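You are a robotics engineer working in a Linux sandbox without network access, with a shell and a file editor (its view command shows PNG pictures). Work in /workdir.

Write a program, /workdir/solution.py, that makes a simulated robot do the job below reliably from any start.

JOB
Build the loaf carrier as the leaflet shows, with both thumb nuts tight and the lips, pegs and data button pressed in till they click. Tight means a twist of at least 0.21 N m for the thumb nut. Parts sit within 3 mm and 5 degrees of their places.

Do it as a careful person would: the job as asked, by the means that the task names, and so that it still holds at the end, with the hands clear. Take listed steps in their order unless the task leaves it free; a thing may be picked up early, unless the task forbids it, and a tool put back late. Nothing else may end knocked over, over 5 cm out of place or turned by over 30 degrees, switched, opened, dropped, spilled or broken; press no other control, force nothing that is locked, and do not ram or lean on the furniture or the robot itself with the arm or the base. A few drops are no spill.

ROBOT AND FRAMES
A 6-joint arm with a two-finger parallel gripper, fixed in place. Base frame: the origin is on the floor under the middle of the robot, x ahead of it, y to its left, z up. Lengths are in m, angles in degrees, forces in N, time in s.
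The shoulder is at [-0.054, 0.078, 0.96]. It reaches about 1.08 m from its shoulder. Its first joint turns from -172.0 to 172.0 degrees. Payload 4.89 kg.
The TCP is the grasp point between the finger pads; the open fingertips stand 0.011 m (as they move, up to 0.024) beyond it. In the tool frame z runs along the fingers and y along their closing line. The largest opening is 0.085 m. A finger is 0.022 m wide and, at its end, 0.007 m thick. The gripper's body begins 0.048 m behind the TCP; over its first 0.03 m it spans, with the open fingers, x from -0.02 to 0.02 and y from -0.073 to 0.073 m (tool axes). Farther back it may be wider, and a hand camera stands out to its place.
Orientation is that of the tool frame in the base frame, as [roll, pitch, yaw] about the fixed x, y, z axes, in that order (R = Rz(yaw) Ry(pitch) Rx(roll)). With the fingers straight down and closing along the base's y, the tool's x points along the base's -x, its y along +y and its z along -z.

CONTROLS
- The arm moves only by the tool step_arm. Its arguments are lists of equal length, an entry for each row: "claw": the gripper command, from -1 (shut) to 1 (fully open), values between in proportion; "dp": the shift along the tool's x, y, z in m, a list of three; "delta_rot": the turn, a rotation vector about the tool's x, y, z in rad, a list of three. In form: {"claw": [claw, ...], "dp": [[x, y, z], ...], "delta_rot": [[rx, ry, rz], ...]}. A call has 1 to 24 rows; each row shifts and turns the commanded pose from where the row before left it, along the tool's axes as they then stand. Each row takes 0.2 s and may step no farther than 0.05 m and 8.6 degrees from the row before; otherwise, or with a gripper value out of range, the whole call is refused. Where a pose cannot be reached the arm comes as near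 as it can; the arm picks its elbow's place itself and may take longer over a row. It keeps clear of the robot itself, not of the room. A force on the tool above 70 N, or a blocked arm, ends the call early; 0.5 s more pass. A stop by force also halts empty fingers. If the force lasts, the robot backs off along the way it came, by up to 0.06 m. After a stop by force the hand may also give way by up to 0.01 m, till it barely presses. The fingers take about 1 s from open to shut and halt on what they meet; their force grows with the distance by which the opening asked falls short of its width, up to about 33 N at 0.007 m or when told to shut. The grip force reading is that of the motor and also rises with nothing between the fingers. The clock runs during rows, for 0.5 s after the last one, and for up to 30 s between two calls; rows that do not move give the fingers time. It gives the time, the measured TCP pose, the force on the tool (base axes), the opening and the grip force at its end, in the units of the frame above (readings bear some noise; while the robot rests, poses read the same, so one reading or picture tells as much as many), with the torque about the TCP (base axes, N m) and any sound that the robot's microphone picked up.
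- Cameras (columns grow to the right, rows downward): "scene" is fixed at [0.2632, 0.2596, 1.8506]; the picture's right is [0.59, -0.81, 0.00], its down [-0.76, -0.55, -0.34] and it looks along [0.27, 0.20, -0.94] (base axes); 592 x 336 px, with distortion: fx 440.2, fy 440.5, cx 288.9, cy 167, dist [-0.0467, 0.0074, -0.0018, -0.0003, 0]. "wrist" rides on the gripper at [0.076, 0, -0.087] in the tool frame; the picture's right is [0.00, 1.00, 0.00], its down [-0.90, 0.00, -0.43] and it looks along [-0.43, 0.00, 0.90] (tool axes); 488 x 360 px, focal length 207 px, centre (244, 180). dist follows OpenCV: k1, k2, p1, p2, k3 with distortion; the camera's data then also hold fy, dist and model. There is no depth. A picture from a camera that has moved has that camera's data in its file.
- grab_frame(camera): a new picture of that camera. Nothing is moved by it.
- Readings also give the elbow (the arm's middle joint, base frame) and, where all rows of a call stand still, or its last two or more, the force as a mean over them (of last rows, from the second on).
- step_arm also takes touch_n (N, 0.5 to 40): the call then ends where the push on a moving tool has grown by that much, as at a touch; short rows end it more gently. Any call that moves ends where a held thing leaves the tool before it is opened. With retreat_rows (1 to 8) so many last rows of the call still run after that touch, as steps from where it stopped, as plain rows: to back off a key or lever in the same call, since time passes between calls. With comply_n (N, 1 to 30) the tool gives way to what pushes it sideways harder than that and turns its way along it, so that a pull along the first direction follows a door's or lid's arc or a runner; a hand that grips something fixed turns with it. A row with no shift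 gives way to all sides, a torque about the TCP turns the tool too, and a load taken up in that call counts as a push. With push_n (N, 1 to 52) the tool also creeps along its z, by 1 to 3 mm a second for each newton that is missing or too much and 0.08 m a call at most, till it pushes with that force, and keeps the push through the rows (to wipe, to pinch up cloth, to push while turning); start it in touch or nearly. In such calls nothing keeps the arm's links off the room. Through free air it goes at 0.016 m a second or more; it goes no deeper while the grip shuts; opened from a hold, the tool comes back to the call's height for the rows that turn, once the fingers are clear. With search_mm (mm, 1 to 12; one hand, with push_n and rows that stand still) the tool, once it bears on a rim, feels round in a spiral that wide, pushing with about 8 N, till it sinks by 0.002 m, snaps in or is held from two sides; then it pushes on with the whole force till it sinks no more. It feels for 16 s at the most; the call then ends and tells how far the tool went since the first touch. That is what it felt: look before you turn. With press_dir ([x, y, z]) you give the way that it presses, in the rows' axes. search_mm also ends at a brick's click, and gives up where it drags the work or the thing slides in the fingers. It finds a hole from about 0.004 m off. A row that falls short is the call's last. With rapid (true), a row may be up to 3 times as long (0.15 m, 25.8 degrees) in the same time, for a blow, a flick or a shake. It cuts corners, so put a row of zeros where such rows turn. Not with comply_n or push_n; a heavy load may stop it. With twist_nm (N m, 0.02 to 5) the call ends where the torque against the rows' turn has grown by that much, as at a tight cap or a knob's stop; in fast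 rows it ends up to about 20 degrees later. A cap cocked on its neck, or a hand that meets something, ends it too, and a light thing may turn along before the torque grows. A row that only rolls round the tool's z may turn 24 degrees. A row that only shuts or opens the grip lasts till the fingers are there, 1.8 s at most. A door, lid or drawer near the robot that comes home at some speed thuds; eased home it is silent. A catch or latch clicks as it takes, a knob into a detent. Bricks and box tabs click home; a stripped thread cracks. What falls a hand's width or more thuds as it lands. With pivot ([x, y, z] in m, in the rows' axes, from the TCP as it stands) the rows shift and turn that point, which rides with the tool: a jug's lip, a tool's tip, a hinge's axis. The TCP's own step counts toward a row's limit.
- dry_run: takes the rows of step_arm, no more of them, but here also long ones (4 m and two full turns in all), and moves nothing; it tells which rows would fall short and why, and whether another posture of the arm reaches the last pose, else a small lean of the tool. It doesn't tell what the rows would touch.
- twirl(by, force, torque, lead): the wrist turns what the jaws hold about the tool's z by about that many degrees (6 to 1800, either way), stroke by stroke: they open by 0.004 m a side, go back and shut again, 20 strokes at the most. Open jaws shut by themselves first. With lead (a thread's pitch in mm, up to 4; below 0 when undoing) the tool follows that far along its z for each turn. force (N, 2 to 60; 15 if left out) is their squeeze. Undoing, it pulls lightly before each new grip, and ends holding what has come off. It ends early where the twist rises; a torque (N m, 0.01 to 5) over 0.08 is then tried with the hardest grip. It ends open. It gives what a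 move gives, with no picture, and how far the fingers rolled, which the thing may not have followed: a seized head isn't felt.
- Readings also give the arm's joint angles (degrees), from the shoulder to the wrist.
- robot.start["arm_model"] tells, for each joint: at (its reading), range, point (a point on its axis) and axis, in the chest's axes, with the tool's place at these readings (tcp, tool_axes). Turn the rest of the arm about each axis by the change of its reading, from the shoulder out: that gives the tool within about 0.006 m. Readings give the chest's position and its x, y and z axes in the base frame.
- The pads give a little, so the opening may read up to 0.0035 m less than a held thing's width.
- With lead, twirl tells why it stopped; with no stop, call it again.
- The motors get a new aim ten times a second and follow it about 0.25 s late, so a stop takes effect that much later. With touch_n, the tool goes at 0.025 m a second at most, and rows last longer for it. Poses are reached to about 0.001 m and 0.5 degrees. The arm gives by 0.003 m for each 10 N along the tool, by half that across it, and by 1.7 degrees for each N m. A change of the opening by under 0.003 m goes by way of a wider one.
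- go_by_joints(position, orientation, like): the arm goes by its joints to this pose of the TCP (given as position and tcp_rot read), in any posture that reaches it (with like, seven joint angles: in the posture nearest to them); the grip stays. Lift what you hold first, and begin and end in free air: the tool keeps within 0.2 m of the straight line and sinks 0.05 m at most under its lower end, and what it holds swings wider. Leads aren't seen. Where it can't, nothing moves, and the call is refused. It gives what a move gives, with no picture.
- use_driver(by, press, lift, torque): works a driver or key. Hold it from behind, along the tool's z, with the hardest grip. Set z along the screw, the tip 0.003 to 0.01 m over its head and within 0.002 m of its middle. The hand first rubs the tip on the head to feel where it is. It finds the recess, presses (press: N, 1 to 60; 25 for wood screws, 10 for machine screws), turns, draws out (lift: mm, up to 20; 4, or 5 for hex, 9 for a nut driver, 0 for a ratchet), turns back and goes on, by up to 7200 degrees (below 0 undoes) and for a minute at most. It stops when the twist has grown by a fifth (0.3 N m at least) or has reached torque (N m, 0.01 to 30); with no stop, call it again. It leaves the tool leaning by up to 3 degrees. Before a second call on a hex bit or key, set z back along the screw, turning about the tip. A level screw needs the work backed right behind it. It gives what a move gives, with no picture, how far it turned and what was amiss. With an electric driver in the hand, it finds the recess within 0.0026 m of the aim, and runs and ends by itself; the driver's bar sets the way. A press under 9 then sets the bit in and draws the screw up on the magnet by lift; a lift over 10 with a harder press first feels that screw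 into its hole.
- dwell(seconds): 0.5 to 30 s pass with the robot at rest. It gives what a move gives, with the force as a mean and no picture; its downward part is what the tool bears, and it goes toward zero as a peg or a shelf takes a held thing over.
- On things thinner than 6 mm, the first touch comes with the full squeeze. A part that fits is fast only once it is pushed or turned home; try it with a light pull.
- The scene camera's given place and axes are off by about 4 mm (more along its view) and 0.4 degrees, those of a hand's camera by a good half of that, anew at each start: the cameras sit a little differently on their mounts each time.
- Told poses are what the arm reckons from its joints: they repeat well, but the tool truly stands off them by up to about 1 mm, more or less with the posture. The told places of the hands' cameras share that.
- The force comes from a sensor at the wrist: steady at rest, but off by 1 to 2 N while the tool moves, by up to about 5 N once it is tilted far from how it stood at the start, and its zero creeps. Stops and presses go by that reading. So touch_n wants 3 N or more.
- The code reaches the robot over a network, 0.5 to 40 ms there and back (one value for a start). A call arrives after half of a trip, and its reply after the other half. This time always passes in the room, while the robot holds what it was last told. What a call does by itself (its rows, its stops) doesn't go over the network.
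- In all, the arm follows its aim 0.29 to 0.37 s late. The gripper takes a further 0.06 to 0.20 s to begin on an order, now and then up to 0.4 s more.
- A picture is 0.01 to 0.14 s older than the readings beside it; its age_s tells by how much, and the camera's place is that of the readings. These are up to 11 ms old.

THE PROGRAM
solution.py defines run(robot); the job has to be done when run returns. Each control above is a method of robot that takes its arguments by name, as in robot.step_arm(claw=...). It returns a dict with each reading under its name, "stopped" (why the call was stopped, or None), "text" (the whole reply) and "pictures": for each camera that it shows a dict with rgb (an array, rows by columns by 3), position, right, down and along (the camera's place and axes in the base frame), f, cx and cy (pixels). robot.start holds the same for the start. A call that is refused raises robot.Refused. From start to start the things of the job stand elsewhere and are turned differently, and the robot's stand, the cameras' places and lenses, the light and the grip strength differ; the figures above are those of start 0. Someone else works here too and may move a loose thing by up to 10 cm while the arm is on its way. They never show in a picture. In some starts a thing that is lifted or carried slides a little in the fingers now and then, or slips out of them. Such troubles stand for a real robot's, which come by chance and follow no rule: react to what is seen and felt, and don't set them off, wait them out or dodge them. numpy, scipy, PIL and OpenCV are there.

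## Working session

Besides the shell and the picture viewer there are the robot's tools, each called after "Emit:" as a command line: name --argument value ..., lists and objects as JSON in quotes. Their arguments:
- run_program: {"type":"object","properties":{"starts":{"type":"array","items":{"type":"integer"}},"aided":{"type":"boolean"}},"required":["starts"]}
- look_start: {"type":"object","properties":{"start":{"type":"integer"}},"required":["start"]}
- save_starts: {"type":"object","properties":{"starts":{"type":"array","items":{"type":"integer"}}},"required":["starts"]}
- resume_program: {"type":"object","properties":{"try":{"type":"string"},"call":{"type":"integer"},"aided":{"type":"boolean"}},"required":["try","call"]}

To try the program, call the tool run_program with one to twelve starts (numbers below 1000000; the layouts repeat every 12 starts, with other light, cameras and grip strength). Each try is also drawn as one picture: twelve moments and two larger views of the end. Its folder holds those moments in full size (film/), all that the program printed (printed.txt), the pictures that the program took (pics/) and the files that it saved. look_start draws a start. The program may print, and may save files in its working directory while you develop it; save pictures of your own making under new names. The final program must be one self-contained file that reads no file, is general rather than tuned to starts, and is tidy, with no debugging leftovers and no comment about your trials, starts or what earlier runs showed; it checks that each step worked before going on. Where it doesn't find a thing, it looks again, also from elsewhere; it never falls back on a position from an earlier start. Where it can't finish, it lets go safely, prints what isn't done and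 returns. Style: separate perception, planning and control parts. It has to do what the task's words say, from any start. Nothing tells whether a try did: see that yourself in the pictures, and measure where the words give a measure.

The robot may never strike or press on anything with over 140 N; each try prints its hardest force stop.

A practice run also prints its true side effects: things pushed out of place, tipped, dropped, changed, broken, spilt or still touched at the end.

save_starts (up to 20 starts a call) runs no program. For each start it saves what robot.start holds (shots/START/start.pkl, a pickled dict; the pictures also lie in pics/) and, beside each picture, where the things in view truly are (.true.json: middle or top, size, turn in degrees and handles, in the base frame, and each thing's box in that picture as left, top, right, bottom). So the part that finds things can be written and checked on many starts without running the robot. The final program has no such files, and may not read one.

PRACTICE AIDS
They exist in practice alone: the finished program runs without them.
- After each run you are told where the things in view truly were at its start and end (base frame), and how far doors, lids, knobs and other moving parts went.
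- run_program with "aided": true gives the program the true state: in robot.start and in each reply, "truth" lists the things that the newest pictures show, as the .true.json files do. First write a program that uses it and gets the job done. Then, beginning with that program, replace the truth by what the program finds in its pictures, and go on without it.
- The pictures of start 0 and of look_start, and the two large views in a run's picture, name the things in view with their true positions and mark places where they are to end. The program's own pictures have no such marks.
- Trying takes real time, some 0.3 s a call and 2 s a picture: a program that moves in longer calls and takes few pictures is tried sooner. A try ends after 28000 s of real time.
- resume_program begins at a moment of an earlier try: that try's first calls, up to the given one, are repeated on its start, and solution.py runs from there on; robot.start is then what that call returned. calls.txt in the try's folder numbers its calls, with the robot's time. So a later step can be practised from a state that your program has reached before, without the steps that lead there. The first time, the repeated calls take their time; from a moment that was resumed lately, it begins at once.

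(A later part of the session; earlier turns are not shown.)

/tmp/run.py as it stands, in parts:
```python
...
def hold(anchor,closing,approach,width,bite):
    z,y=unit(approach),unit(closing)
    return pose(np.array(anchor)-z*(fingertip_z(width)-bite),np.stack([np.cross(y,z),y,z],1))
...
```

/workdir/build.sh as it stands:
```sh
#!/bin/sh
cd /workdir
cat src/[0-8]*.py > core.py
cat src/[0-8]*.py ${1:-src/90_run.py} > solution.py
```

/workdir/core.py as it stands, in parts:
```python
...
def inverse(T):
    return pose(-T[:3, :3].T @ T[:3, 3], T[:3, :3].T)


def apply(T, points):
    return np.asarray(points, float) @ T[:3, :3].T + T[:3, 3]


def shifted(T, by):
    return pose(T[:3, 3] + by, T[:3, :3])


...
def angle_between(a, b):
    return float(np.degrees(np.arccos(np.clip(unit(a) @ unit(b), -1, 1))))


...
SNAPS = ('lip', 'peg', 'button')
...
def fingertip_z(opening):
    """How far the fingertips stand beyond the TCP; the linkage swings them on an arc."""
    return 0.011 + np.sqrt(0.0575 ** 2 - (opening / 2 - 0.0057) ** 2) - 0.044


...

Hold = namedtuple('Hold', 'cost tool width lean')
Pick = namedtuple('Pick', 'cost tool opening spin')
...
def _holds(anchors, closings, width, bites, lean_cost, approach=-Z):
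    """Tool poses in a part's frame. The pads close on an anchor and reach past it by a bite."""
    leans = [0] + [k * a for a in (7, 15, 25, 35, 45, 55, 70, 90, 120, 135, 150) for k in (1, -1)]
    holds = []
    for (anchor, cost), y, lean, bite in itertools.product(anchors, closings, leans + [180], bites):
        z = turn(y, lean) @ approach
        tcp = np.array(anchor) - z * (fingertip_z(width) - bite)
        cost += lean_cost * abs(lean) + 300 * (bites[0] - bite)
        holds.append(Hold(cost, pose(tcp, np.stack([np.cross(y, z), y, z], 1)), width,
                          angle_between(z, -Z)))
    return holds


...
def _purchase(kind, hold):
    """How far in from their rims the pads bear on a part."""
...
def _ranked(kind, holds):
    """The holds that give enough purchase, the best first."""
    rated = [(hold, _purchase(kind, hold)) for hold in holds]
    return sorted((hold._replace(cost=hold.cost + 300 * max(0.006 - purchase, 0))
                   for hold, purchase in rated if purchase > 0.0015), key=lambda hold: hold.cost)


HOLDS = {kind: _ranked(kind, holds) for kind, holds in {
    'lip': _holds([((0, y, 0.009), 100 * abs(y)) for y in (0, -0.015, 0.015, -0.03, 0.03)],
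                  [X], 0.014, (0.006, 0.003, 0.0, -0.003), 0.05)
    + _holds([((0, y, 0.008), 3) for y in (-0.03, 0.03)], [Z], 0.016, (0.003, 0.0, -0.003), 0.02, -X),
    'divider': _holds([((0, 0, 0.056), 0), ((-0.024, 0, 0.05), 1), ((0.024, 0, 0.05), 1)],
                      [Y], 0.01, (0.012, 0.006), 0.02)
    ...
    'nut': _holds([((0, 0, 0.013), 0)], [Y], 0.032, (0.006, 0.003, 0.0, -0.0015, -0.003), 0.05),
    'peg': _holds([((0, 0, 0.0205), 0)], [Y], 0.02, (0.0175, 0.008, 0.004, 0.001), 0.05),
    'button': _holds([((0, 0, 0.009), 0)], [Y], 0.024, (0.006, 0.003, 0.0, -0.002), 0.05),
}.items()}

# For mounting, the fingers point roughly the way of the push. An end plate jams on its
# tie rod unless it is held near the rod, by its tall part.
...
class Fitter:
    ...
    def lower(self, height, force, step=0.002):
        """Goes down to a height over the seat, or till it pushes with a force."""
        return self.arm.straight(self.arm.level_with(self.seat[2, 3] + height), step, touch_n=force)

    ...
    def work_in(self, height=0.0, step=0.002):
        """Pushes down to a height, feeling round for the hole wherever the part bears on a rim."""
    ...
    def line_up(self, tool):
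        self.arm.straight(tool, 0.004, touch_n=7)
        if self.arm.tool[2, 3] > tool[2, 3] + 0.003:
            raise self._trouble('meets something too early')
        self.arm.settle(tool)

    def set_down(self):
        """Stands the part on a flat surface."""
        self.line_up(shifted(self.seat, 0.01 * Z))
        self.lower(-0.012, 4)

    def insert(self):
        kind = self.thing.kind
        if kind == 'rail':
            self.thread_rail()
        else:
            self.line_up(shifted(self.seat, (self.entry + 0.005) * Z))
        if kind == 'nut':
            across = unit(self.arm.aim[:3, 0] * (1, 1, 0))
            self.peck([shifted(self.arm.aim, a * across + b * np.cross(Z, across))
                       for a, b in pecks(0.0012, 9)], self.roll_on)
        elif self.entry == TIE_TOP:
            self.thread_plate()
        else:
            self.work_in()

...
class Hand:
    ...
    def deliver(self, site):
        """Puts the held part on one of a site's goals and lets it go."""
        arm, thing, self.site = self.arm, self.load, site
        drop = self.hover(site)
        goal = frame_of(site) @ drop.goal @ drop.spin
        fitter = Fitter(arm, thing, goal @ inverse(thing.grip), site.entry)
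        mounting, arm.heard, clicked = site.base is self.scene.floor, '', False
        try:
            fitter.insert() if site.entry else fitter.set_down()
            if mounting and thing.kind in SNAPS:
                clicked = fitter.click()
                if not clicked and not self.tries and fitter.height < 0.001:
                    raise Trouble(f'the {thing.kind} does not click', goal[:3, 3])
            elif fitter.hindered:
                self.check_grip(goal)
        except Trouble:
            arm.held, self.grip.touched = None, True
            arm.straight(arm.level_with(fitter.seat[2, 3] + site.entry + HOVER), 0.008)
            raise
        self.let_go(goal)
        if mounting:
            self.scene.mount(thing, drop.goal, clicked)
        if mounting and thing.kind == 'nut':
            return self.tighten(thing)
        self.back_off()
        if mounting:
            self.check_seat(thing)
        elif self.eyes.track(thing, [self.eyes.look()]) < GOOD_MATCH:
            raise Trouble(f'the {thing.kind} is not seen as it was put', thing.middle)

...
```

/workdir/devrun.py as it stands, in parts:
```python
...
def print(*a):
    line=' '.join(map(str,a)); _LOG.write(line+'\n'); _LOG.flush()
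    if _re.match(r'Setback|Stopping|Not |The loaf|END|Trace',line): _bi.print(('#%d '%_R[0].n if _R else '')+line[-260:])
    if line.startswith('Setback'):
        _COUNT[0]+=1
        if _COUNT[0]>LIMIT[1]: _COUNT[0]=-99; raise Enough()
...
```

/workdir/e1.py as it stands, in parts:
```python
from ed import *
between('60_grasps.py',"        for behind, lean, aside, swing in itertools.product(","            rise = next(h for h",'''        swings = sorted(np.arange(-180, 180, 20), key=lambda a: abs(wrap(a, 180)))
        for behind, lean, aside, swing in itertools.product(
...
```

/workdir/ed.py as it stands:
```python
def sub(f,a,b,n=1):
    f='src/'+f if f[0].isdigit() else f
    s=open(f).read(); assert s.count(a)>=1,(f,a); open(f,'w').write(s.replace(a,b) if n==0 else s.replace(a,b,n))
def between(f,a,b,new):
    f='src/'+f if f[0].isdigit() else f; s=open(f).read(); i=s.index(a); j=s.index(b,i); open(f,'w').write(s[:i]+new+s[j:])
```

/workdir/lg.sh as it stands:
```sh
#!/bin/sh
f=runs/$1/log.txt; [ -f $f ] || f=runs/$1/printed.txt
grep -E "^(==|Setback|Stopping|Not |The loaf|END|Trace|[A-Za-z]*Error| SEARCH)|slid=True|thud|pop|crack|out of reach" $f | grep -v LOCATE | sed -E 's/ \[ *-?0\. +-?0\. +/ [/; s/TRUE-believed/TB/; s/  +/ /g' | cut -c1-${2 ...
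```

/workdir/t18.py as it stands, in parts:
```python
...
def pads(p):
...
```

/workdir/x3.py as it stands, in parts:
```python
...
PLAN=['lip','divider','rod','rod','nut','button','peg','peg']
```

```bash
cd /workdir; sed -n 80,250p src/20_parts.py; cat > /tmp/p.py <<'E'
import sys; sys.path.insert(0,'/workdir')
from core import *
import core
for h in HOLDS['peg']:
    if abs(h.lean-45)<1 or h.lean<1: print(round(h.cost,2),round(h.lean),(inverse(h.tool)[:3,3]*1000).round(1),round(core._purchase('peg',h)*1000,1))
E
python3 /tmp/p.py; ./lg.sh 021_start21 | grep -i peg; ./lg.sh 021_start13 | grep -i peg; grep -A12 "CARRY peg" runs/021_start21/log.txt | grep "hand slid" | cut -c1-100
```

```text
def nut_shape():
    s = Shape().cylinder(0, 0, NUT_BOSS, NUT_HEIGHT, 0.0158)
    s.cylinder(0, 0, 0, NUT_BOSS + 0.001, 0.008, rims=(True, False))
    return s.hole(0, 0, NUT_HEIGHT, 0.0039).hole(0, 0, 0, 0.0039)


def peg_shape():
    s = Shape().cylinder(0, 0, -STUB, 0.001, 0.003, rims=(False, False))
    s.cylinder(0, 0, 0, 0.004, 0.01).cylinder(0, 0, 0.003, 0.015, 0.0064, rims=(False, False))
    s.cylinder(0, 0, 0.014, 0.025, 0.01).circle(0, 0, 0.028, 0.007)
    return s.solid(pose((0, 0, 0.0265)), (0.007, 0.007, 0.0015), True)


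def button_shape():
    s = Shape().cylinder(0, 0, -STUB, 0.001, 0.0045, rims=(False, False))
    s.cylinder(0, 0, 0, 0.0143, 0.012).circle(0, 0, 0.016, 0.0105)
    return s.solid(pose((0, 0, 0.015)), (0.0105, 0.0105, 0.001), True)


def plate_rack_shape():
    return Shape().box((-0.152, -0.075, -PLATE), (0.152, 0.075, 0), 0.006)


def rod_rack_shape():
    s = Shape().box((-0.13, -0.082, -PLATE), (0.13, 0.082, 0), 0.006)
    return s.hole(-0.03, -0.058, 0, 0.0042).hole(-0.03, 0, 0, 0.0057).hole(-0.03, 0.058, 0, 0.0042)


def rest_shape():
    s = Shape().block((-0.006, -0.125, -0.012), (0.006, 0.125, -0.004))
    for y in (-0.128, 0.128):
        s.box((-0.031, y - 0.005, -0.012), (0.031, y + 0.005, 0))
    return s


def leaflet_shape():
    """The leaflet leans back on a stand; the frame lies in the middle of its lower edge."""
    lean = turn(Y, 30)
    s = Shape().loop([lean @ (0, y, z) for y, z in
                      ((-0.21, 0), (0.21, 0), (0.21, 0.297), (-0.21, 0.297))], 0.01)
    s.solid(pose(lean @ (0.003, 0, 0.1485), lean), (0.003, 0.214, 0.1485))
    return s.block((0.008, -0.216, 0), (0.19, 0.216, 0.005))


SHAPES = {'floor': floor_shape(), 'lip': lip_shape(), 'divider': divider_shape(),
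          'end plate': end_plate_shape(), 'rod': rod_shape(), 'rail': rail_shape(),
          'nut': nut_shape(), 'peg': peg_shape(), 'button': button_shape(),
          'plate rack': plate_rack_shape(), 'rod rack': rod_rack_shape(),
          'rest': rest_shape(), 'leaflet': leaflet_shape()}

BENCH = Shape().block((-1, -2, BENCH_Z - 0.5), (2, 2, BENCH_Z)).solids

STOCK = {'plate rack': [(kind, (x, y, z)) for kind, x, z in
                        (('divider', -0.096, 0), ('end plate', 0.074, -0.012)) for y in (-0.04, 0.04)],
         'rod rack': [('rod', (x, y, 0)) for x in (0.045, 0.105) for y in (-0.058, 0, 0.058)]}
SLOTS = {'plate rack': STOCK['plate rack'] + [('end plate', (-0.078, 0, 0))],
         'rod rack': STOCK['rod rack'] + [('peg', (-0.03, -0.058, 0)), ('peg', (-0.03, 0.058, 0)),
                                          ('button', (-0.03, 0, 0))]}



def mouths(slots):
    """Thin solids over the slots that some parts stand in."""
    halves = [(0.028 if kind == 'divider' else 0.069, 0.011, 0.001) for kind, _ in slots]
    return Solids([pose((x, y, 0)) for _, (x, y, _) in slots], halves, [False] * len(slots))


SLOT_MOUTHS = {'floor': mouths([('divider', (SLOT_X, y, 0)) for y in (SLOT_Y, -SLOT_Y)]),
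               'plate rack': mouths(STOCK['plate rack'])}

PLACES = {'lip': [(LIP_X, y, 0) for y in (LIP_Y, 0, -LIP_Y)],
          'divider': [(SLOT_X, y, 0) for y in (SLOT_Y, -SLOT_Y)],
          'end plate': [(0, y, 0) for y in (END_Y, -END_Y)],
          'rod': [(FENCE_X, y, 0) for y in ROD_YS],
          'rail': [(FENCE_X, 0, RAIL_Z)],
          'nut': [(FENCE_X, y, RAIL_TOP) for y in (END_Y, -END_Y)],
          'button': [(FENCE_X, 0, RAIL_TOP)],
          'peg': [(FENCE_X, y, RAIL_TOP) for y in (SLOT_Y, -SLOT_Y)]}

# The height above its place at which a part first meets what it goes into or over.
ENTRY = {'lip': PIN_HEIGHT, 'divider': 0.011, 'end plate': TIE_TOP, 'rod': TIP_LENGTH,
         'rail': TIE_TOP - RAIL_Z, 'nut': TIE_TOP - RAIL_TOP, 'peg': STUB, 'button': STUB}

STUBBY = ('nut', 'peg', 'button')
ROUND = ('rod',) + STUBBY
SNAPS = ('lip', 'peg', 'button')

# The ways in which a part can rest, as the upward direction in its own frame. They are
# ranked by the number of quarter turns in the hand that it takes to set the part upright.
RESTS = {'lip': [(Z, 0), (Y, 1), (-Y, 1), (X, 2)],
         'divider': [(Z, 0), (Y, 1)],
         'end plate': [(Z, 0), (-X, 1), (Y, 2), (-Y, 2)],
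         'rod': [(X, 1)],
         'rail': [(Z, 0)],
         'nut': [(Z, 0), (X, 1), (-X, 1), (-Z, 2)],
         'peg': [(Z, 0), (X, 1), (-X, 1), (-Z, 2)],
         'button': [(Z, 0), (X, 1), (-X, 1), (-Z, 2)]}


def resting(kind, up, point, yaw=0.0, level=BENCH_Z):
    """The pose of a part that rests on a level, with its middle over a point."""
    shape, R = SHAPES[kind], turn(Z, yaw) @ rotation_between(up, Z)
    middle = R @ shape.middle
    return pose((point[0] - middle[0], point[1] - middle[1], level - shape.extent(R)[0][2]), R)


# ---- the hand, in the tool frame --------------------------------------

FULL_OPENING = 0.085
CAMERA_AT = np.array([0.076, 0, -0.087])


def fingertip_z(opening):
    """How far the fingertips stand beyond the TCP; the linkage swings them on an arc."""
    return 0.011 + np.sqrt(0.0575 ** 2 - (opening / 2 - 0.0057) ** 2) - 0.044


def _bar(shape, a, b, half_x, half_thickness):
    """A flat link between two (y, z) points."""
    a, b = np.array((0, *a)), np.array((0, *b))
    along = unit(b - a)
    shape.solid(pose((a + b) / 2, np.stack([X, np.cross(along, X), along], 1)),
                (half_x, half_thickness, np.linalg.norm(b - a) / 2))


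@lru_cache(maxsize=64)
def finger_solids(opening):
    s, tip, y = Shape(), fingertip_z(opening), opening / 2
    shut = 1 - opening / FULL_OPENING
    crank = (0.063 - 0.005 * shut ** 2, -0.088 + 0.024 * shut)
    for k in (-1, 1):
        s.block((-0.011, k * y, tip - 0.0375), (0.011, k * (y + 0.0075), tip))
        s.block((-0.008, k * (y + 0.004), tip - 0.045), (0.008, k * (y + 0.0135), tip - 0.007))
        s.block((-0.014, k * (y + 0.002), tip - 0.055), (0.014, k * (y + 0.031), tip - 0.04))
        _bar(s, (k * 0.013, -0.077), (k * (y + 0.008), tip - 0.044), 0.02, 0.007)
        _bar(s, (k * crank[0], crank[1] - 0.004), (k * (y + 0.025), tip - 0.045), 0.014, 0.007)
        _bar(s, (k * 0.03, -0.083), (k * crank[0], crank[1]), 0.014, 0.008)
    return s.solids


def pads_shape():
    """The edges of the fully open pads that the hand's camera sees."""
    s = Shape()
    for k in (-1, 1):
        face, inner, outer = k * 0.0427, k * 0.044, k * 0.04923
        s.line((0.011, inner, -0.0265), (0.011, inner, 0.007), 0.005)
        s.line((0.011, outer, -0.0265), (0.011, outer, -0.003), 0.005)
        s.line((0.011, inner, -0.0265), (0.011, outer, -0.0265), 0.002)
        s.line((-0.011, face, -0.0265), (-0.011, face, 0.007), 0.005)
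        s.line((-0.008, face, 0.011), (0.008, face, 0.011), 0.004)
    return s


def palm_solids():
    s = Shape().solid(pose((0, 0, -0.125)), (0.038, 0.038, 0.03), True)
    s.block((-0.031, -0.042, -0.1), (0.031, 0.042, -0.07))
    s.block((-0.02, -0.028, -0.075), (0.02, 0.028, -0.047))
    s.block((-0.057, -0.022, -0.13), (-0.025, 0.022, -0.084))
    return s.solids


def camera_solids():
    R = turn(Y, -25.5)
    s = Shape().solid(pose((0.0825, 0, -0.1), R), (0.015, 0.022, 0.015))
    return s.solid(pose((0.058, 0, -0.114), R), (0.025, 0.012, 0.005)).solids


PADS, PALM, CAMERA_BODY = pads_shape(), palm_solids(), camera_solids()


0.0 0 [ 0.   0.  27.3] 11.0
2.25 45 [-14.5   0.   21.3] 11.0
2.25 45 [14.5  0.  21.3] 11.0
2.85 0 [ 0.   0.  36.8] 11.0
4.05 0 [ 0.   0.  40.8] 8.0
5.1 45 [-14.5   0.   30.8] 11.0
5.1 45 [14.5  0.  30.8] 11.0
5.25 0 [ 0.   0.  43.8] 5.0
6.3 45 [-14.5   0.   34.8] 8.0
6.3 45 [14.5  0.  34.8] 8.0
7.5 45 [-14.5   0.   37.8] 5.0
7.5 45 [14.5  0.  37.8] 5.0
== t175 #92 CARRY peg [ 382.1 -285.4 749.7] [ 0. -90. 0.] m0.71 -> rod rack cost 7.7 lean 70 open 36
 hand slid=True peg(hand) [-20.2 -0. 25.5] [180. 73.1 180. ] m0.54 TRUE none
Setback: the peg cannot be put down as it is held.
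 hand slid=True peg(hand) [-18.9 -0. 28.8] [ 180. 66.5 -180. ] m0.59 TRUE none
== t220 #111 CARRY peg [ 700. -407.7 750. ] [ 179.9 -90. -180. ] m0.70 -> rod rack cost 7.4 lean 45 open 36
== t1091 #447 CARRY peg [ 492.2 -279.9 756. ] [-75.] m0.76 -> floor cost 0.0 lean 0 open 36
== t1119 #464 CARRY peg [ 494.8 -364.2 747.3] [0.] m0.74 -> floor cost 0.0 lean 0 open 36
== t1100 #460 CARRY peg [ 619.6 -106.5 746.9] [-0.] m0.84 -> floor cost 0.0 lean 0 open 36
== t1128 #477 CARRY peg [818.9 66.7 749.8] [-0.3 90. 16.5] m0.66 -> bench cost 7.5 lean 90 open 36
== t1153 #493 CARRY peg [ 814. -152.9 750. ] [ 3.6 90. -86.1] m0.75 -> floor cost 7.4 lean 45 open 36
Not mounted and fast: 1 x peg.
 hand slid=True peg(hand) [-20.2  -0.   25.5] [180.   73.1 180. ] m0.54 TRUE none
 hand slid=False peg(hand) [-15.1   0.1  37.6] [-180.   45.  180.] m0.72 TRUE none
 hand slid=False peg(hand) [-0.2 -0.1 27.4] [-180.     0.1 -180. ] m0.70 TRUE none
 hand slid=False peg(hand) [-0.7 -0.1 26.9] [-180.     0.2 -180. ] m0.75 TRUE none
```

```bash
cd /workdir; python3 - <<'E'
from ed import *
sub('60_grasps.py','''Hold = namedtuple('Hold', 'cost tool width lean')''','''Hold = namedtuple('Hold', 'cost tool width lean purchase')''')
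sub('60_grasps.py','''                          angle_between(z, -Z)))''','''                          angle_between(z, -Z), None))''')
sub('60_grasps.py','''    return sorted((hold._replace(cost=hold.cost + 300 * max(0.006 - purchase, 0))
''','''    return sorted((hold._replace(cost=hold.cost + 300 * max(0.006 - purchase, 0), purchase=purchase)
''')
sub('60_grasps.py','''    'peg': _holds([((0, 0, 0.0205), 0)], [Y], 0.02, (0.0175, 0.008, 0.004, 0.001), 0.05),
    'button': _holds([((0, 0, 0.009), 0)], [Y], 0.024, (0.006, 0.003, 0.0, -0.002), 0.05),
''','''    'peg': _holds([((0, 0, 0.0205), 0)], [Y], 0.02, (0.0175, 0.008, 0.004, 0.001), 0.05)
    + _holds([((0, 0, 0.0125), 3.5)], [Y], 0.02, (0.0048, 0.003, 0.0014), 0.05),
    'button': _holds([((0, 0, 0.009), 0)], [Y], 0.024, (0.006, 0.003, 0.0, -0.002), 0.05),
''')
between('60_grasps.py','# For mounting, the fingers','@lru_cache','''# For mounting, the fingers point roughly the way of the push, and a part that takes a push
# sits well between the pads. An end plate jams on its tie rod unless it is held by its tall part.
MAX_LEAN = {'lip': 35, 'divider': 45, 'end plate': 55, 'rod': 55, 'rail': 15, 'nut': 0,
            'peg': 55, 'button': 55}
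MOUNTING_HOLDS = {kind: [h for h in holds if h.lean < MAX_LEAN[kind] + 0.1
                         and (kind not in SNAPS + ('rod',) or h.purchase > 0.0075)
                         and (kind != 'end plate' or h.tool[2, 3] > 0.09)]
                  for kind, holds in HOLDS.items()}


''')
sub('75_hand.py','''    def insert(self):
''','''    def stow(self):
        """Puts the part in a slot of its rack, pushing only if it does not go in freely."""
        self.line_up(shifted(self.seat, (self.entry + 0.005) * Z))
        if self.lower(0.0, 4) and self.height > 0.002:
            self.work_in()

    def insert(self):
''')
sub('75_hand.py','''            fitter.insert() if site.entry else fitter.set_down()
''','''            (fitter.insert if mounting else fitter.stow if site.entry else fitter.set_down)()
''')
E
grep -n "def between" -A8 ed.py; ./build.sh devrun.py; sed -n 60,80p src/60_grasps.py; cat > /tmp/p.py <<'E'
import sys; sys.path.insert(0,'/workdir')
from core import *
for k in ('peg','button'):
  for h in HOLDS[k]:
    if 44<h.lean<71 and inverse(h.tool)[0,3]>0: 
        # lowest finger corner above the bench when the part lies
        tip=[apply(h.tool,(x,0,fingertip_z(h.width))) for x in (-0.011,0.011)]
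        up=-np.sign(h.tool[0,2]); low=min(up*t[0] for t in tip)+h.width/2
        print(k,round(h.cost,2),round(h.lean),(inverse(h.tool)[:3,3]*1000).round(1),round(h.purchase*1000,1),'bench gap',round(low*1000,1),'corner z',[round(t[2]*1000,1) for t in tip])
print({k:len(v) for k,v in MOUNTING_HOLDS.items()})
E
python3 /tmp/p.py
```

```text
4:def between(f,a,b,new):
5-    f='src/'+f if f[0].isdigit() else f; s=open(f).read(); i=s.index(a); j=s.index(b,i); open(f,'w').write(s[:i]+new+s[j:])
    + _holds([((0, 0, 0.042), 4), ((0, 0, 0.014), 5)], [X], 0.08, (0.0035, 0.0, -0.003, -0.0057), 0.02),
    'end plate': _holds([((0.009, 0, 0.096), 0), ((-0.004, 0, 0.098), 0.4), ((0.045, 0, 0.098), 1.5),
                         ((-0.046, 0, 0.056), 3), ((-0.053, 0, 0.063), 5), ((0, 0, 0.07), 4)],
                        [Y, -Y], 0.016, (0.016, 0.011, 0.006), 0.015)
    + [h for side in (Y, -Y) for h in
       _holds([((-0.04, 0, 0.038), 5)], [Z, -Z], 0.076, (0.005, 0.002, -0.0015), 0.02, side)],
    'rod': [h for h in _holds([((0, 0, 0.098), 0), ((0, 0, 0.07), 2)], [Y], 0.012,
                              (0.014, 0.0045, 0.0005, -0.002, -0.0043), 0.05) if not _end_on(h)],
    'rail': _holds([((0, y, 0.004), 100 * abs(y)) for y in (0, -0.02, 0.02)],
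                   [X], 0.04, (0.008, 0.004, 0.002), 0.1),
    'nut': _holds([((0, 0, 0.013), 0)], [Y], 0.032, (0.006, 0.003, 0.0, -0.0015, -0.003), 0.05),
    'peg': _holds([((0, 0, 0.0205), 0)], [Y], 0.02, (0.0175, 0.008, 0.004, 0.001), 0.05)
    + _holds([((0, 0, 0.0125), 3.5)], [Y], 0.02, (0.0048, 0.003, 0.0014), 0.05),
    'button': _holds([((0, 0, 0.009), 0)], [Y], 0.024, (0.006, 0.003, 0.0, -0.002), 0.05),
}.items()}

# For mounting, the fingers point roughly the way of the push, and a part that takes a push
# sits well between the pads. An end plate jams on its tie rod unless it is held by its tall part.
MAX_LEAN = {'lip': 35, 'divider': 45, 'end plate': 55, 'rod': 55, 'rail': 15, 'nut': 0,
            'peg': 55, 'button': 55}
MOUNTING_HOLDS = {kind: [h for h in holds if h.lean < MAX_LEAN[kind] + 0.1
peg 2.25 45 [14.5  0.  21.3] 11.0 bench gap -10.2 corner z [np.float64(15.9), np.float64(0.3)]
peg 2.75 55 [16.8  0.  18.6] 11.0 bench gap -10.6 corner z [np.float64(19.5), np.float64(1.5)]
peg 3.5 70 [19.3  0.  13.9] 11.0 bench gap -10.2 corner z [np.float64(24.9), np.float64(4.2)]
peg 5.1 45 [14.5  0.  30.8] 11.0 bench gap -3.4 corner z [np.float64(22.6), np.float64(7.1)]
peg 5.6 55 [16.8  0.  28.1] 10.0 bench gap -2.9 corner z [np.float64(24.9), np.float64(6.9)]
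peg 5.75 45 [ 8.8  0.  28.4] 9.0 bench gap -1.2 corner z [np.float64(16.9), np.float64(1.3)]
peg 6.25 55 [10.2  0.  26.7] 8.0 bench gap -0.2 corner z [np.float64(18.8), np.float64(0.7)]
peg 6.29 45 [ 8.8  0.  30.2] 8.0 bench gap 0.1 corner z [np.float64(18.2), np.float64(2.6)]
peg 6.3 45 [14.5  0.  34.8] 8.0 bench gap -0.6 corner z [np.float64(25.4), np.float64(9.9)]
peg 6.35 70 [19.3  0.  23.4] 10.0 bench gap -1.3 corner z [np.float64(28.1), np.float64(7.4)]
peg 6.77 45 [ 8.8  0.  31.8] 7.0 bench gap 1.2 corner z [np.float64(19.3), np.float64(3.7)]
peg 6.79 55 [10.2  0.  28.5] 7.0 bench gap 1.2 corner z [np.float64(19.8), np.float64(1.8)]
peg 6.8 55 [16.8  0.  32.1] 8.0 bench gap 0.4 corner z [np.float64(27.2), np.float64(9.2)]
peg 7.0 70 [11.7  0.  23.8] 8.0 bench gap 1.7 corner z [np.float64(21.2), np.float64(0.5)]
peg 7.27 55 [10.2  0.  30.1] 6.0 bench gap 2.5 corner z [np.float64(20.7), np.float64(2.7)]
peg 7.5 45 [14.5  0.  37.8] 5.0 bench gap 1.5 corner z [np.float64(27.6), np.float64(12.0)]
peg 7.54 70 [11.7  0.  25.6] 6.0 bench gap 3.4 corner z [np.float64(21.8), np.float64(1.1)]
peg 7.55 70 [19.3  0.  27.4] 7.0 bench gap 2.5 corner z [np.float64(29.5), np.float64(8.8)]
peg 8.0 55 [16.8  0.  35.1] 5.0 bench gap 2.9 corner z [np.float64(28.9), np.float64(10.9)]
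peg 8.32 70 [11.7  0.  27.2] 5.0 bench gap 4.9 corner z [np.float64(22.4), np.float64(1.7)]
peg 9.05 70 [19.3  0.  30.4] 4.0 bench gap 5.3 corner z [np.float64(30.5), np.float64(9.8)]
button 2.25 45 [ 6.4  0.  24.5] 10.0 bench gap -0.0 corner z [np.float64(12.5), np.float64(-3.0)]
button 2.75 55 [ 7.4  0.  23.3] 9.0 bench gap 0.8 corner z [np.float64(14.6), np.float64(-3.5)]
button 3.15 45 [ 6.4  0.  27.5] 8.0 bench gap 2.1 corner z [np.float64(14.7), np.float64(-0.9)]
button 3.5 70 [ 8.5  0.  21.2] 9.0 bench gap 2.6 corner z [np.float64(17.3), np.float64(-3.4)]
button 3.65 55 [ 7.4  0.  26.3] 7.0 bench gap 3.2 corner z [np.float64(16.3), np.float64(-1.7)]
button 4.35 45 [ 6.4  0.  30.5] 5.0 bench gap 4.2 corner z [np.float64(16.8), np.float64(1.2)]
button 4.4 70 [ 8.5  0.  24.2] 7.0 bench gap 5.4 corner z [np.float64(18.3), np.float64(-2.4)]
button 5.15 55 [ 7.4  0.  29.3] 4.0 bench gap 5.7 corner z [np.float64(18.0), np.float64(-0.0)]
button 5.55 45 [ 6.4  0.  32.5] 3.0 bench gap 5.6 corner z [np.float64(18.2), np.float64(2.6)]
button 5.9 70 [ 8.5  0.  27.2] 4.0 bench gap 8.2 corner z [np.float64(19.3), np.float64(-1.3)]
button 6.35 55 [ 7.4  0.  31.3] 2.0 bench gap 7.3 corner z [np.float64(19.2), np.float64(1.1)]
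button 7.1 70 [ 8.5  0.  29.2] 2.0 bench gap 10.1 corner z [np.float64(20.0), np.float64(-0.7)]
{'lip': 120, 'divider': 154, 'end plate': 234, 'rod': 60, 'rail': 45, 'nut': 5, 'peg': 72, 'button': 24}
```

```bash
cd /workdir; python3 - <<'E'
from ed import *
sub('60_grasps.py','''0.024, (0.006, 0.003, 0.0, -0.002), 0.05),
''','''0.024, (0.006, 0.003, 0.0, -0.002), 0.05)
    + _holds([((0, 0, 0.0118), 1.5)], [Y], 0.024, (0.004,), 0.05),
''')
E
cat x3.py; cat src/45_scene.py
```

```text
# forced drops
LIMIT[:]=[2100,30]
def run(robot):
    rng=np.random.default_rng(int(robot.start['pictures']['wrist']['rgb'].sum()))
    plan=list(PLAN); job=[None]
    follow=Arm.follow
    def f(arm,path):
        t=job[0].hand.load
        if t is None or t.kind not in plan or len(path)<15: return follow(arm,path)
        plan.remove(t.kind)
        rows=arm._thinned(path,0.045); k=int(rng.integers(2,min(len(rows),21)+1)); rows=(rows+rows[-1:]*3)[:k+2]
        a=arm._rows(rows); a['claw'][-3:]=[float(np.clip(2*(arm.opening+0.02)/FULL_OPENING-1,-1,1))]*3
        arm._read(arm.robot.step_arm(**a)); arm.aim=rows[-1]
        print('== DROPPED',t.kind,(rows[-1][:3,3]*1000).round(),k,len(rows))
        arm.run([arm.aim]*5)
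    Arm.follow=f
    def tighten(h,nut): nut.fast=True; nut.place=shifted(nut.place,0.0*Z); h.arm.set_opening(NUT_OPENING); h.back_off()
    Hand.tighten=tighten
    def what(j):
        job[0]=j; j.scout.survey()
        for kind in PLACES:
            try: j.mount([kind],inspect=kind=='rod')
            except Impasse as e:
                print('Stopping: skip',e)
                if kind in('end plate','rail'): return
                for p in j.scene.free_places(kind): PLACES[kind].remove(next(q for q in PLACES[kind] if np.allclose(q,p[:3,3])))
            if kind=='lip': j.persist(j.bring_floor_near,6)
    main(robot,what)
PLAN=['lip','divider','rod','rod','nut','button','peg','peg']
# ======================================================================
# Perception, part 3: keeping track of the scene
# ======================================================================

class Scene:
    """What is believed to stand where."""

    def __init__(self, things=(), bench=None):
        self.things, self.bench = list(things), bench
        self.phantoms = []          # parts that were believed in, but were not there

    def loose(self, *kinds):
        return [t for t in self.things if t.kind in kinds and t.place is None]

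    def mounted(self, *kinds):
        return [t for t in self.things if t.place is not None and t.kind in (kinds or PLACES)]

    def one(self, kind):
        return next(iter(self.loose(kind)), None)

    @property
    def floor(self):
        return self.one('floor')

    def missing(self, kind):
        return len(PLACES[kind]) - len(self.loose(kind)) - len(self.mounted(kind))

    def is_phantom(self, thing):
        return thing.match < FINE_MATCH + 0.05 and any(
            t.kind == thing.kind and t.solids().distance([thing.middle])[0] < 0.004 for t in self.phantoms)

    def free_places(self, kind):
        taken = [t.place for t in self.mounted(kind)]
        return [pose(p) for p in PLACES[kind] if not any(np.allclose(pose(p), T) for T in taken)]

    def free_slots(self, kind):
        """The rack that has slots for a kind of part, and those of them that are empty."""
        for name, slots in SLOTS.items():
            rack, poses = self.one(name), [pose(p) for k, p in slots if k == kind]
            if rack and poses:
                standing = [t.p for t in self.loose(kind) if t.grip is None]
                return rack, [T for T in poses if all(np.linalg.norm((rack.T @ T)[:3, 3] - p) > 0.01
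                                                      for p in standing)]
        return None, []

    def mount(self, thing, place, fast=False):
        thing.place, thing.T = pose(place[:3, 3]), self.floor.T @ pose(place[:3, 3])
        thing.fast = fast or thing.kind not in SNAPS + ('nut',)

    def set_floor(self, T):
        self.floor.T = T
        for thing in self.mounted():
            thing.T = T @ thing.place

    def assembly(self):
        """The floor with all that is fast on it as one thing, and the other things."""
        shape, fast = Shape().add(SHAPES['floor'], np.eye(4)), [t for t in self.mounted() if t.fast]
        for thing in fast:
            shape.add(thing.shape, thing.place)
        return (Thing('floor', self.floor.T, shape),
                [t for t in self.things if t is not self.floor and t not in fast])


FIXTURES = ('floor', 'rail', 'rod rack', 'plate rack', 'leaflet')
WORKSPACE = ((0.1, -1.1), (1.3, 1.2))
FLOOR_MATCH = 0.3
SEATED = 0.002
SLIDE_MARGIN = 0.035    # how much better a view has to agree with a slide than with none
PINCH = np.array([0, 0, 0.012])     # where the pads bear, in the tool frame


def unlikeliness(offsets, *sigmas):
    """A sweep's penalty for offsets that are large beside the expected ones."""
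    return 0.3 * ((offsets / sigmas) ** 2).sum(axis=1)


class Eyes:
    """Takes pictures with the hand's camera and keeps the scene up to date with them."""

    def __init__(self, robot, arm, scene):
        self.robot, self.arm, self.scene, self.mount = robot, arm, scene, Mount()
        first = View(robot.start['pictures']['wrist'], arm.tool, arm.opening, self.mount)
        self.seat = inverse(arm.tool) @ first.told
        self.palette = None

    def look(self):
        picture = self.robot.grab_frame(camera='wrist')['pictures']['wrist']
        view = View(picture, None, self.arm.opening, self.mount)
        view.tool = view.told @ inverse(self.seat)
        for thing in self.scene.things:
            thing.T = thing.pose_in(view)
        return view

    # ---- finding --------------------------------------------------------

    def find_fixtures(self, views):
        """Finds the bench and the large things on it. Returns the kinds that are still missing."""
        scene, self.palette = self.scene, Palette(views)
        finder = Finder(self.palette, views, scene.things)
        scene.bench = finder.overview(*WORKSPACE, 0.004).bench()
        for kind in FIXTURES:
            T = None if scene.one(kind) else finder.fixture(
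                kind, stocked(kind), finder.overview(*WORKSPACE, 0.004), scene.bench)
            if T is not None:
                scene.things += [Thing(kind, T)] + [Thing('rest', T)] * (kind == 'rail')
                scene.things += [Thing(part, T @ pose(p)) for part, p in STOCK.get(kind, ())]
        return [kind for kind in FIXTURES if not scene.one(kind)]

    def calibrate(self, views):
        """Fits the camera's seat to the open pads and the large things, then the others one by one."""
        pads = Thing('pads', views[0].tool, PADS)
        pads.grip = np.eye(4)
        offsets = grid((0.005, 0.0005), (0.005, 0.0005), (0.011, 0.001), *[(0, 1)] * 3)
        offsets[:, :3] = offsets[:, :3] @ self.seat[:3, :3].T
        sweep(pads, views[::3], (), motions(offsets, PINCH))
        self.mount.error = inverse(pads.grip @ self.seat) @ self.seat @ self.mount.error
        pads.grip = np.eye(4)
        large = self.scene.loose('floor', 'rod rack', 'plate rack', 'end plate')
        priors = {t: on_bench(t, rise=0.00005, tilt=0.01) for t in large}
        fit({pads: freedom(0, 0), **priors}, views, self.scene.things, (5, 3, 2, 2, 1.5, 1.5), self.mount)
        for thing in self.scene.things:
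            if thing not in large:
                self.track(thing, nearest_views(views, thing.middle, 6), 0.006)

    def find_missing(self, views, least=POOR_MATCH):
        """Adds as many of the missing parts as the views show, and returns them."""
        scene, known = self.scene, len(self.scene.things)
        finder = Finder(self.palette, views, scene.things)
        for kind in PLACES:
            self._find_standing(kind, views)
            if scene.missing(kind):
                found = finder.parts(kind, scene.missing(kind), scene.bench)
                found = [t for t in found if t.match > least and not scene.is_phantom(t)]
                scene.things += found[:scene.missing(kind)]
        return scene.things[known:]

    def _find_standing(self, kind, views):
        """Adds missing parts that stand in a rack or in a free place of the carrier."""
        scene = self.scene
        rack, slots = scene.free_slots(kind)
        places = [(rack, T) for T in slots]
        if all(not scene.free_places(k) for k in itertools.takewhile(lambda k: k != kind, PLACES)):
            places += [(scene.floor, T) for T in scene.free_places(kind)]
        for base, T in places:
            thing = Thing(kind, base.T @ T)
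            near = nearest_views(views, thing.middle, 4)
            height = self.height(thing, near) if scene.missing(kind) and near else None
            if height is not None and thing.match > GOOD_MATCH:
                scene.things.append(thing)
                if base is scene.floor:
                    scene.mount(thing, T)
                    thing.fast &= height < SEATED

    def reconsider(self, thing, views):
        """Checks a part against some views. It is found anew if it has moved a little,
        and struck off if it is not there."""
        scene, near = self.scene, nearest_views(views, thing.middle, 4)
        if not near:
            return
        if thing.place is not None:
            height = self.height(thing, near)
            if height is None:
                scene.things.remove(thing)
            elif height > SEATED:
                thing.fast = False
        elif self.track(thing, near) < FINE_MATCH + 0.05 or thing.kind in STUBBY:
            scene.things.remove(thing)
            found = Finder(self.palette, views, scene.things).identify(thing.kind, thing.middle[:2])
            if found and found.match > thing.match + 0.03 and not scene.is_phantom(found):
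                if np.linalg.norm(found.middle - thing.middle) > 0.008:
                    thing.failed = set()
                thing.T, thing.match = found.T, found.match
            if thing.match > POOR_MATCH:
                scene.things.append(thing)
            else:
                scene.phantoms.append(thing)

    def find_floor(self, views):
        """Finds the floor anew after it has been moved far. Tells whether it was found."""
        whole, others = self.scene.assembly()
        finder = Finder(self.palette, views, others)
        T = finder.fixture('floor', whole.shape, finder.overview(*WORKSPACE, 0.004), self.scene.bench)
        if T is not None:
            self.scene.set_floor(T)
        return T is not None

    # ---- tracking -------------------------------------------------------

    def shows(self, view, thing):
        """Tells whether a fair part of a thing is in view."""
        others = Solids.join(t.solids() for t in self.scene.things if t is not thing)
        return np.mean(self.palette.at(view, apply(thing.T, thing.shape.skin), others) != UNKNOWN) > 0.3

    def track(self, thing, views, reach=0.004):
        """Corrects the pose of a thing that should be about where it is believed to be."""
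        if not views:
            return 0.0
        size = np.linalg.norm(np.ptp(apply(thing.T, thing.shape.skin)[:, :2], axis=0))
        spin = 0 if thing.kind in ROUND and tilt(thing.T) < 8 else min(np.degrees(reach / size), 6)
        offsets = slid(reach, reach / 5, spin=spin)
        sweep(thing, views, self.scene.things, motions(offsets, thing.middle),
              unlikeliness(offsets, reach / 3, reach / 3, 1, 1, 1, spin + 0.01))
        fit({thing: on_bench(thing, reach / 4, spin / 2, 0.0001, 0.02)}, views, self.scene.things,
            (1.5, 1.2))
        thing.match = self.palette.likeness(thing, views, self.scene.things)
        return thing.match

    def track_floor(self, views, reach=0.003, spin=0.15, focus=None):
        """Corrects the floor's pose. Returns the share of its edges that were found, or None
        if it should not be in view at all."""
        whole, others = self.scene.assembly()
        whole.focus = focus
        if scores(whole, views, others, STAY)[1] < 10:
            return None
        offsets = slid(reach, min(reach / 4, 0.0015), spin=spin * (spin > 0.3))
        sweep(whole, views, others, motions(offsets, whole.p),
              unlikeliness(offsets, reach / 3, reach / 3, 1, 1, 1, spin))
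        fit({whole: on_bench(whole, reach / 2, spin, 0.00003, 0.003)}, views, others,
            (2.5, 1.5, 1.2) if reach > 0.005 else (1.5, 1.2))
        match = sweep(whole, views, others, STAY)
        if match > FLOOR_MATCH:
            self.scene.set_floor(whole.T)
        return match

    def height(self, thing, views):
        """How far a part stands above its pose, up to its entry; None if it is not there."""
        probe, others = Thing(thing.kind, thing.T), [t for t in self.scene.things if t is not thing]
        offsets = grid((0.0008, 0.0008), (0.0008, 0.0008), (0.018, 0.0006), *[(0, 1)] * 3)
        offsets = offsets[(offsets[:, 2] > -0.002) & (offsets[:, 2] < ENTRY[thing.kind] + 0.001)]
        sweep(probe, views, others, motions(offsets, probe.p),
              unlikeliness(offsets, 0.0004, 0.0004, 0.01, 1, 1, 1))
        thing.match = self.palette.likeness(probe, views, others)
        return probe.p[2] - thing.p[2] if thing.match > POOR_MATCH else None


class Grip:
    """Follows the pose of a held part in the fingers. The pads centre and square the part,
    so it can only shift and turn in the plane between them."""

    def __init__(self, thing, others):
        self.thing, self.others, self.start, self.views = thing, others, thing.grip, []
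        self.touched = False        # whether it has been pushed against something since the last view

    def update(self, view):
        """Takes in a new view. Tells whether the part has slid since the one before."""
        thing = self.thing
        near = grid((0.002, 0.0004), (0, 1), (0.0008, 0.0004), (0, 1), (0.3, 0.3), (0, 1))
        stay, merit = self._best(view, near, unlikeliness(near, 0.006, 1, 0.004, 1, 2, 1))
        slide, rival = self._best(view, *self._slides([v.tool for v in self.views[-1:] + [view]]))
        has_slid = rival > merit + SLIDE_MARGIN
        if has_slid or not self.views:
            self.start, self.views = (slide if has_slid else stay) @ thing.grip, []
        self.views, self.touched = self.views[-2:] + [view], False
        thing.grip = self.start
        prior = freedom((0.0005, 0.0002, 0.0005), (0.1, 0.5 if has_slid else 0.1, 0.2),
                        axes=thing.grip[:3, :3].T, pivot=apply(inverse(thing.grip), PINCH))
        fit({thing: prior}, self.views, self.others, (1.5, 1.2))
        if has_slid:
            self.start = thing.grip
        thing.match = sweep(thing, [view], self.others, STAY)
        return has_slid

    def _best(self, view, offsets, costs):
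        """The best move in the fingers near one of some offsets, and its merit."""
        def merits():
            total, count = scores(self.thing, [view], self.others, motions(offsets, PINCH))
            return total / count - costs

        best = np.argsort(-merits())[:60]
        fine = grid((0.00025, 0.00025), (0, 1), (0.00025, 0.00025), (0, 1), (0.2, 0.2), (0, 1))
        offsets = (offsets[best, None] + fine).reshape(-1, 6)
        costs = (costs[best, None] + unlikeliness(fine, 0.006, 1, 0.006, 1, 5, 1)).ravel()
        merit = merits()
        return motions(offsets[[merit.argmax()]], PINCH)[0], merit.max()

    def _slides(self, tools):
        """The ways in which the part may have slid between some tool poses, and their costs.
        Its weight draws it down and turns it; a push may also drive it up."""
        downs = np.array([unit(-T[2, :3] * (1, 0, 1)) for T in tools])
        arm = apply(self.thing.grip, self.thing.shape.middle) - PINCH
        swing = min(0.4 + 300 * np.abs(np.cross(downs, arm)[:, 1]).max() + 6 * self.touched, 10)
        stray = 0.001 + 0.002 * np.linalg.norm(downs[0] - downs[-1])
        offsets = grid((2.5 * stray, 0.0007), (0, 1), (0.024, 0.0007), (0, 1),
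                       (3 * swing, min(swing / 2, 0.7)), (0, 1))
        offsets = offsets[offsets[:, 2] > (-0.014 if self.touched else -0.001)]
        cost = unlikeliness(offsets, 8 * stray, 1, 0.1, 1, 8 * swing, 1)
        down = unit(downs.sum(axis=0))
        offsets[:, :3] = offsets[:, :3] @ [np.cross(Y, down), Y, down]
        return offsets, cost
```

```bash
cd /workdir; python3 - <<'E'
s=open('x3.py').read()
s=s.replace("plan=list(PLAN);","plan=list(PLAN)+list(rng.choice(['lip','divider','end plate','rail'],2,replace=False));")
s=s.replace("PLAN=['lip','divider','rod','rod','nut','button','peg','peg']","PLAN=['rod','nut','button','peg']")
open('x3.py','w').write(s)
E
./build.sh devrun.py; timeout 500 python3 fake.py 21 2>&1 | tail -n 3 | cut -c1-200; timeout 200 python3 t13.py 13 21 | cut -c1-900; cat devrun.py x3.py > /tmp/r.py; ./build.sh /tmp/r.py
```

```text
#452 The loaf carrier is built.
13 21s lip c0.2 l0 | lip c3.1 l15 | lip>bench c9.2 l35 | lip c0.2 l0 | DRAG [-80. -15.  -0.] c[ 0.048 10.57 ] spare [0.014 0.128] | h0.03 l30 | early | peg>bench c16.5 l90 | div c0.1 l0 | div c0.6 l15 | end c0.7 l35 | end>plate rack c4.8 l55 | end c0.4 l15 | rod c0.0 l0 | rod c0.0 l0 | rod c0.0 l0 | rod c0.0 l0 | rod c0.1 l0 | rod c0.1 l0 | rai c0.3 l0 | nut c0.0 l0 | nut c1.0 l0 | but c0.0 l0 | peg c0.0 l0 | peg>rod rack c7.0 l45 | peg c0.0 l0
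21 31s lip c1.9 l0 | lip c2.2 l0 | lip c5.4 l25 | early | NOPARK | early | peg>rod rack c7.7 l70 | div c0.1 l0 | div c0.1 l0 | end c0.1 l0 | end c0.1 l0 | rod c0.0 l0 | rod c0.0 l0 | rod c0.0 l0 | rod c0.0 l0 | rod c0.1 l0 | rod c0.1 l0 | rai c0.3 l0 | nut c0.0 l0 | nut>bench c1.4 l15 | nut c0.0 l0 | but c0.3 l0 | peg c0.0 l0 | peg c0.0 l0
```

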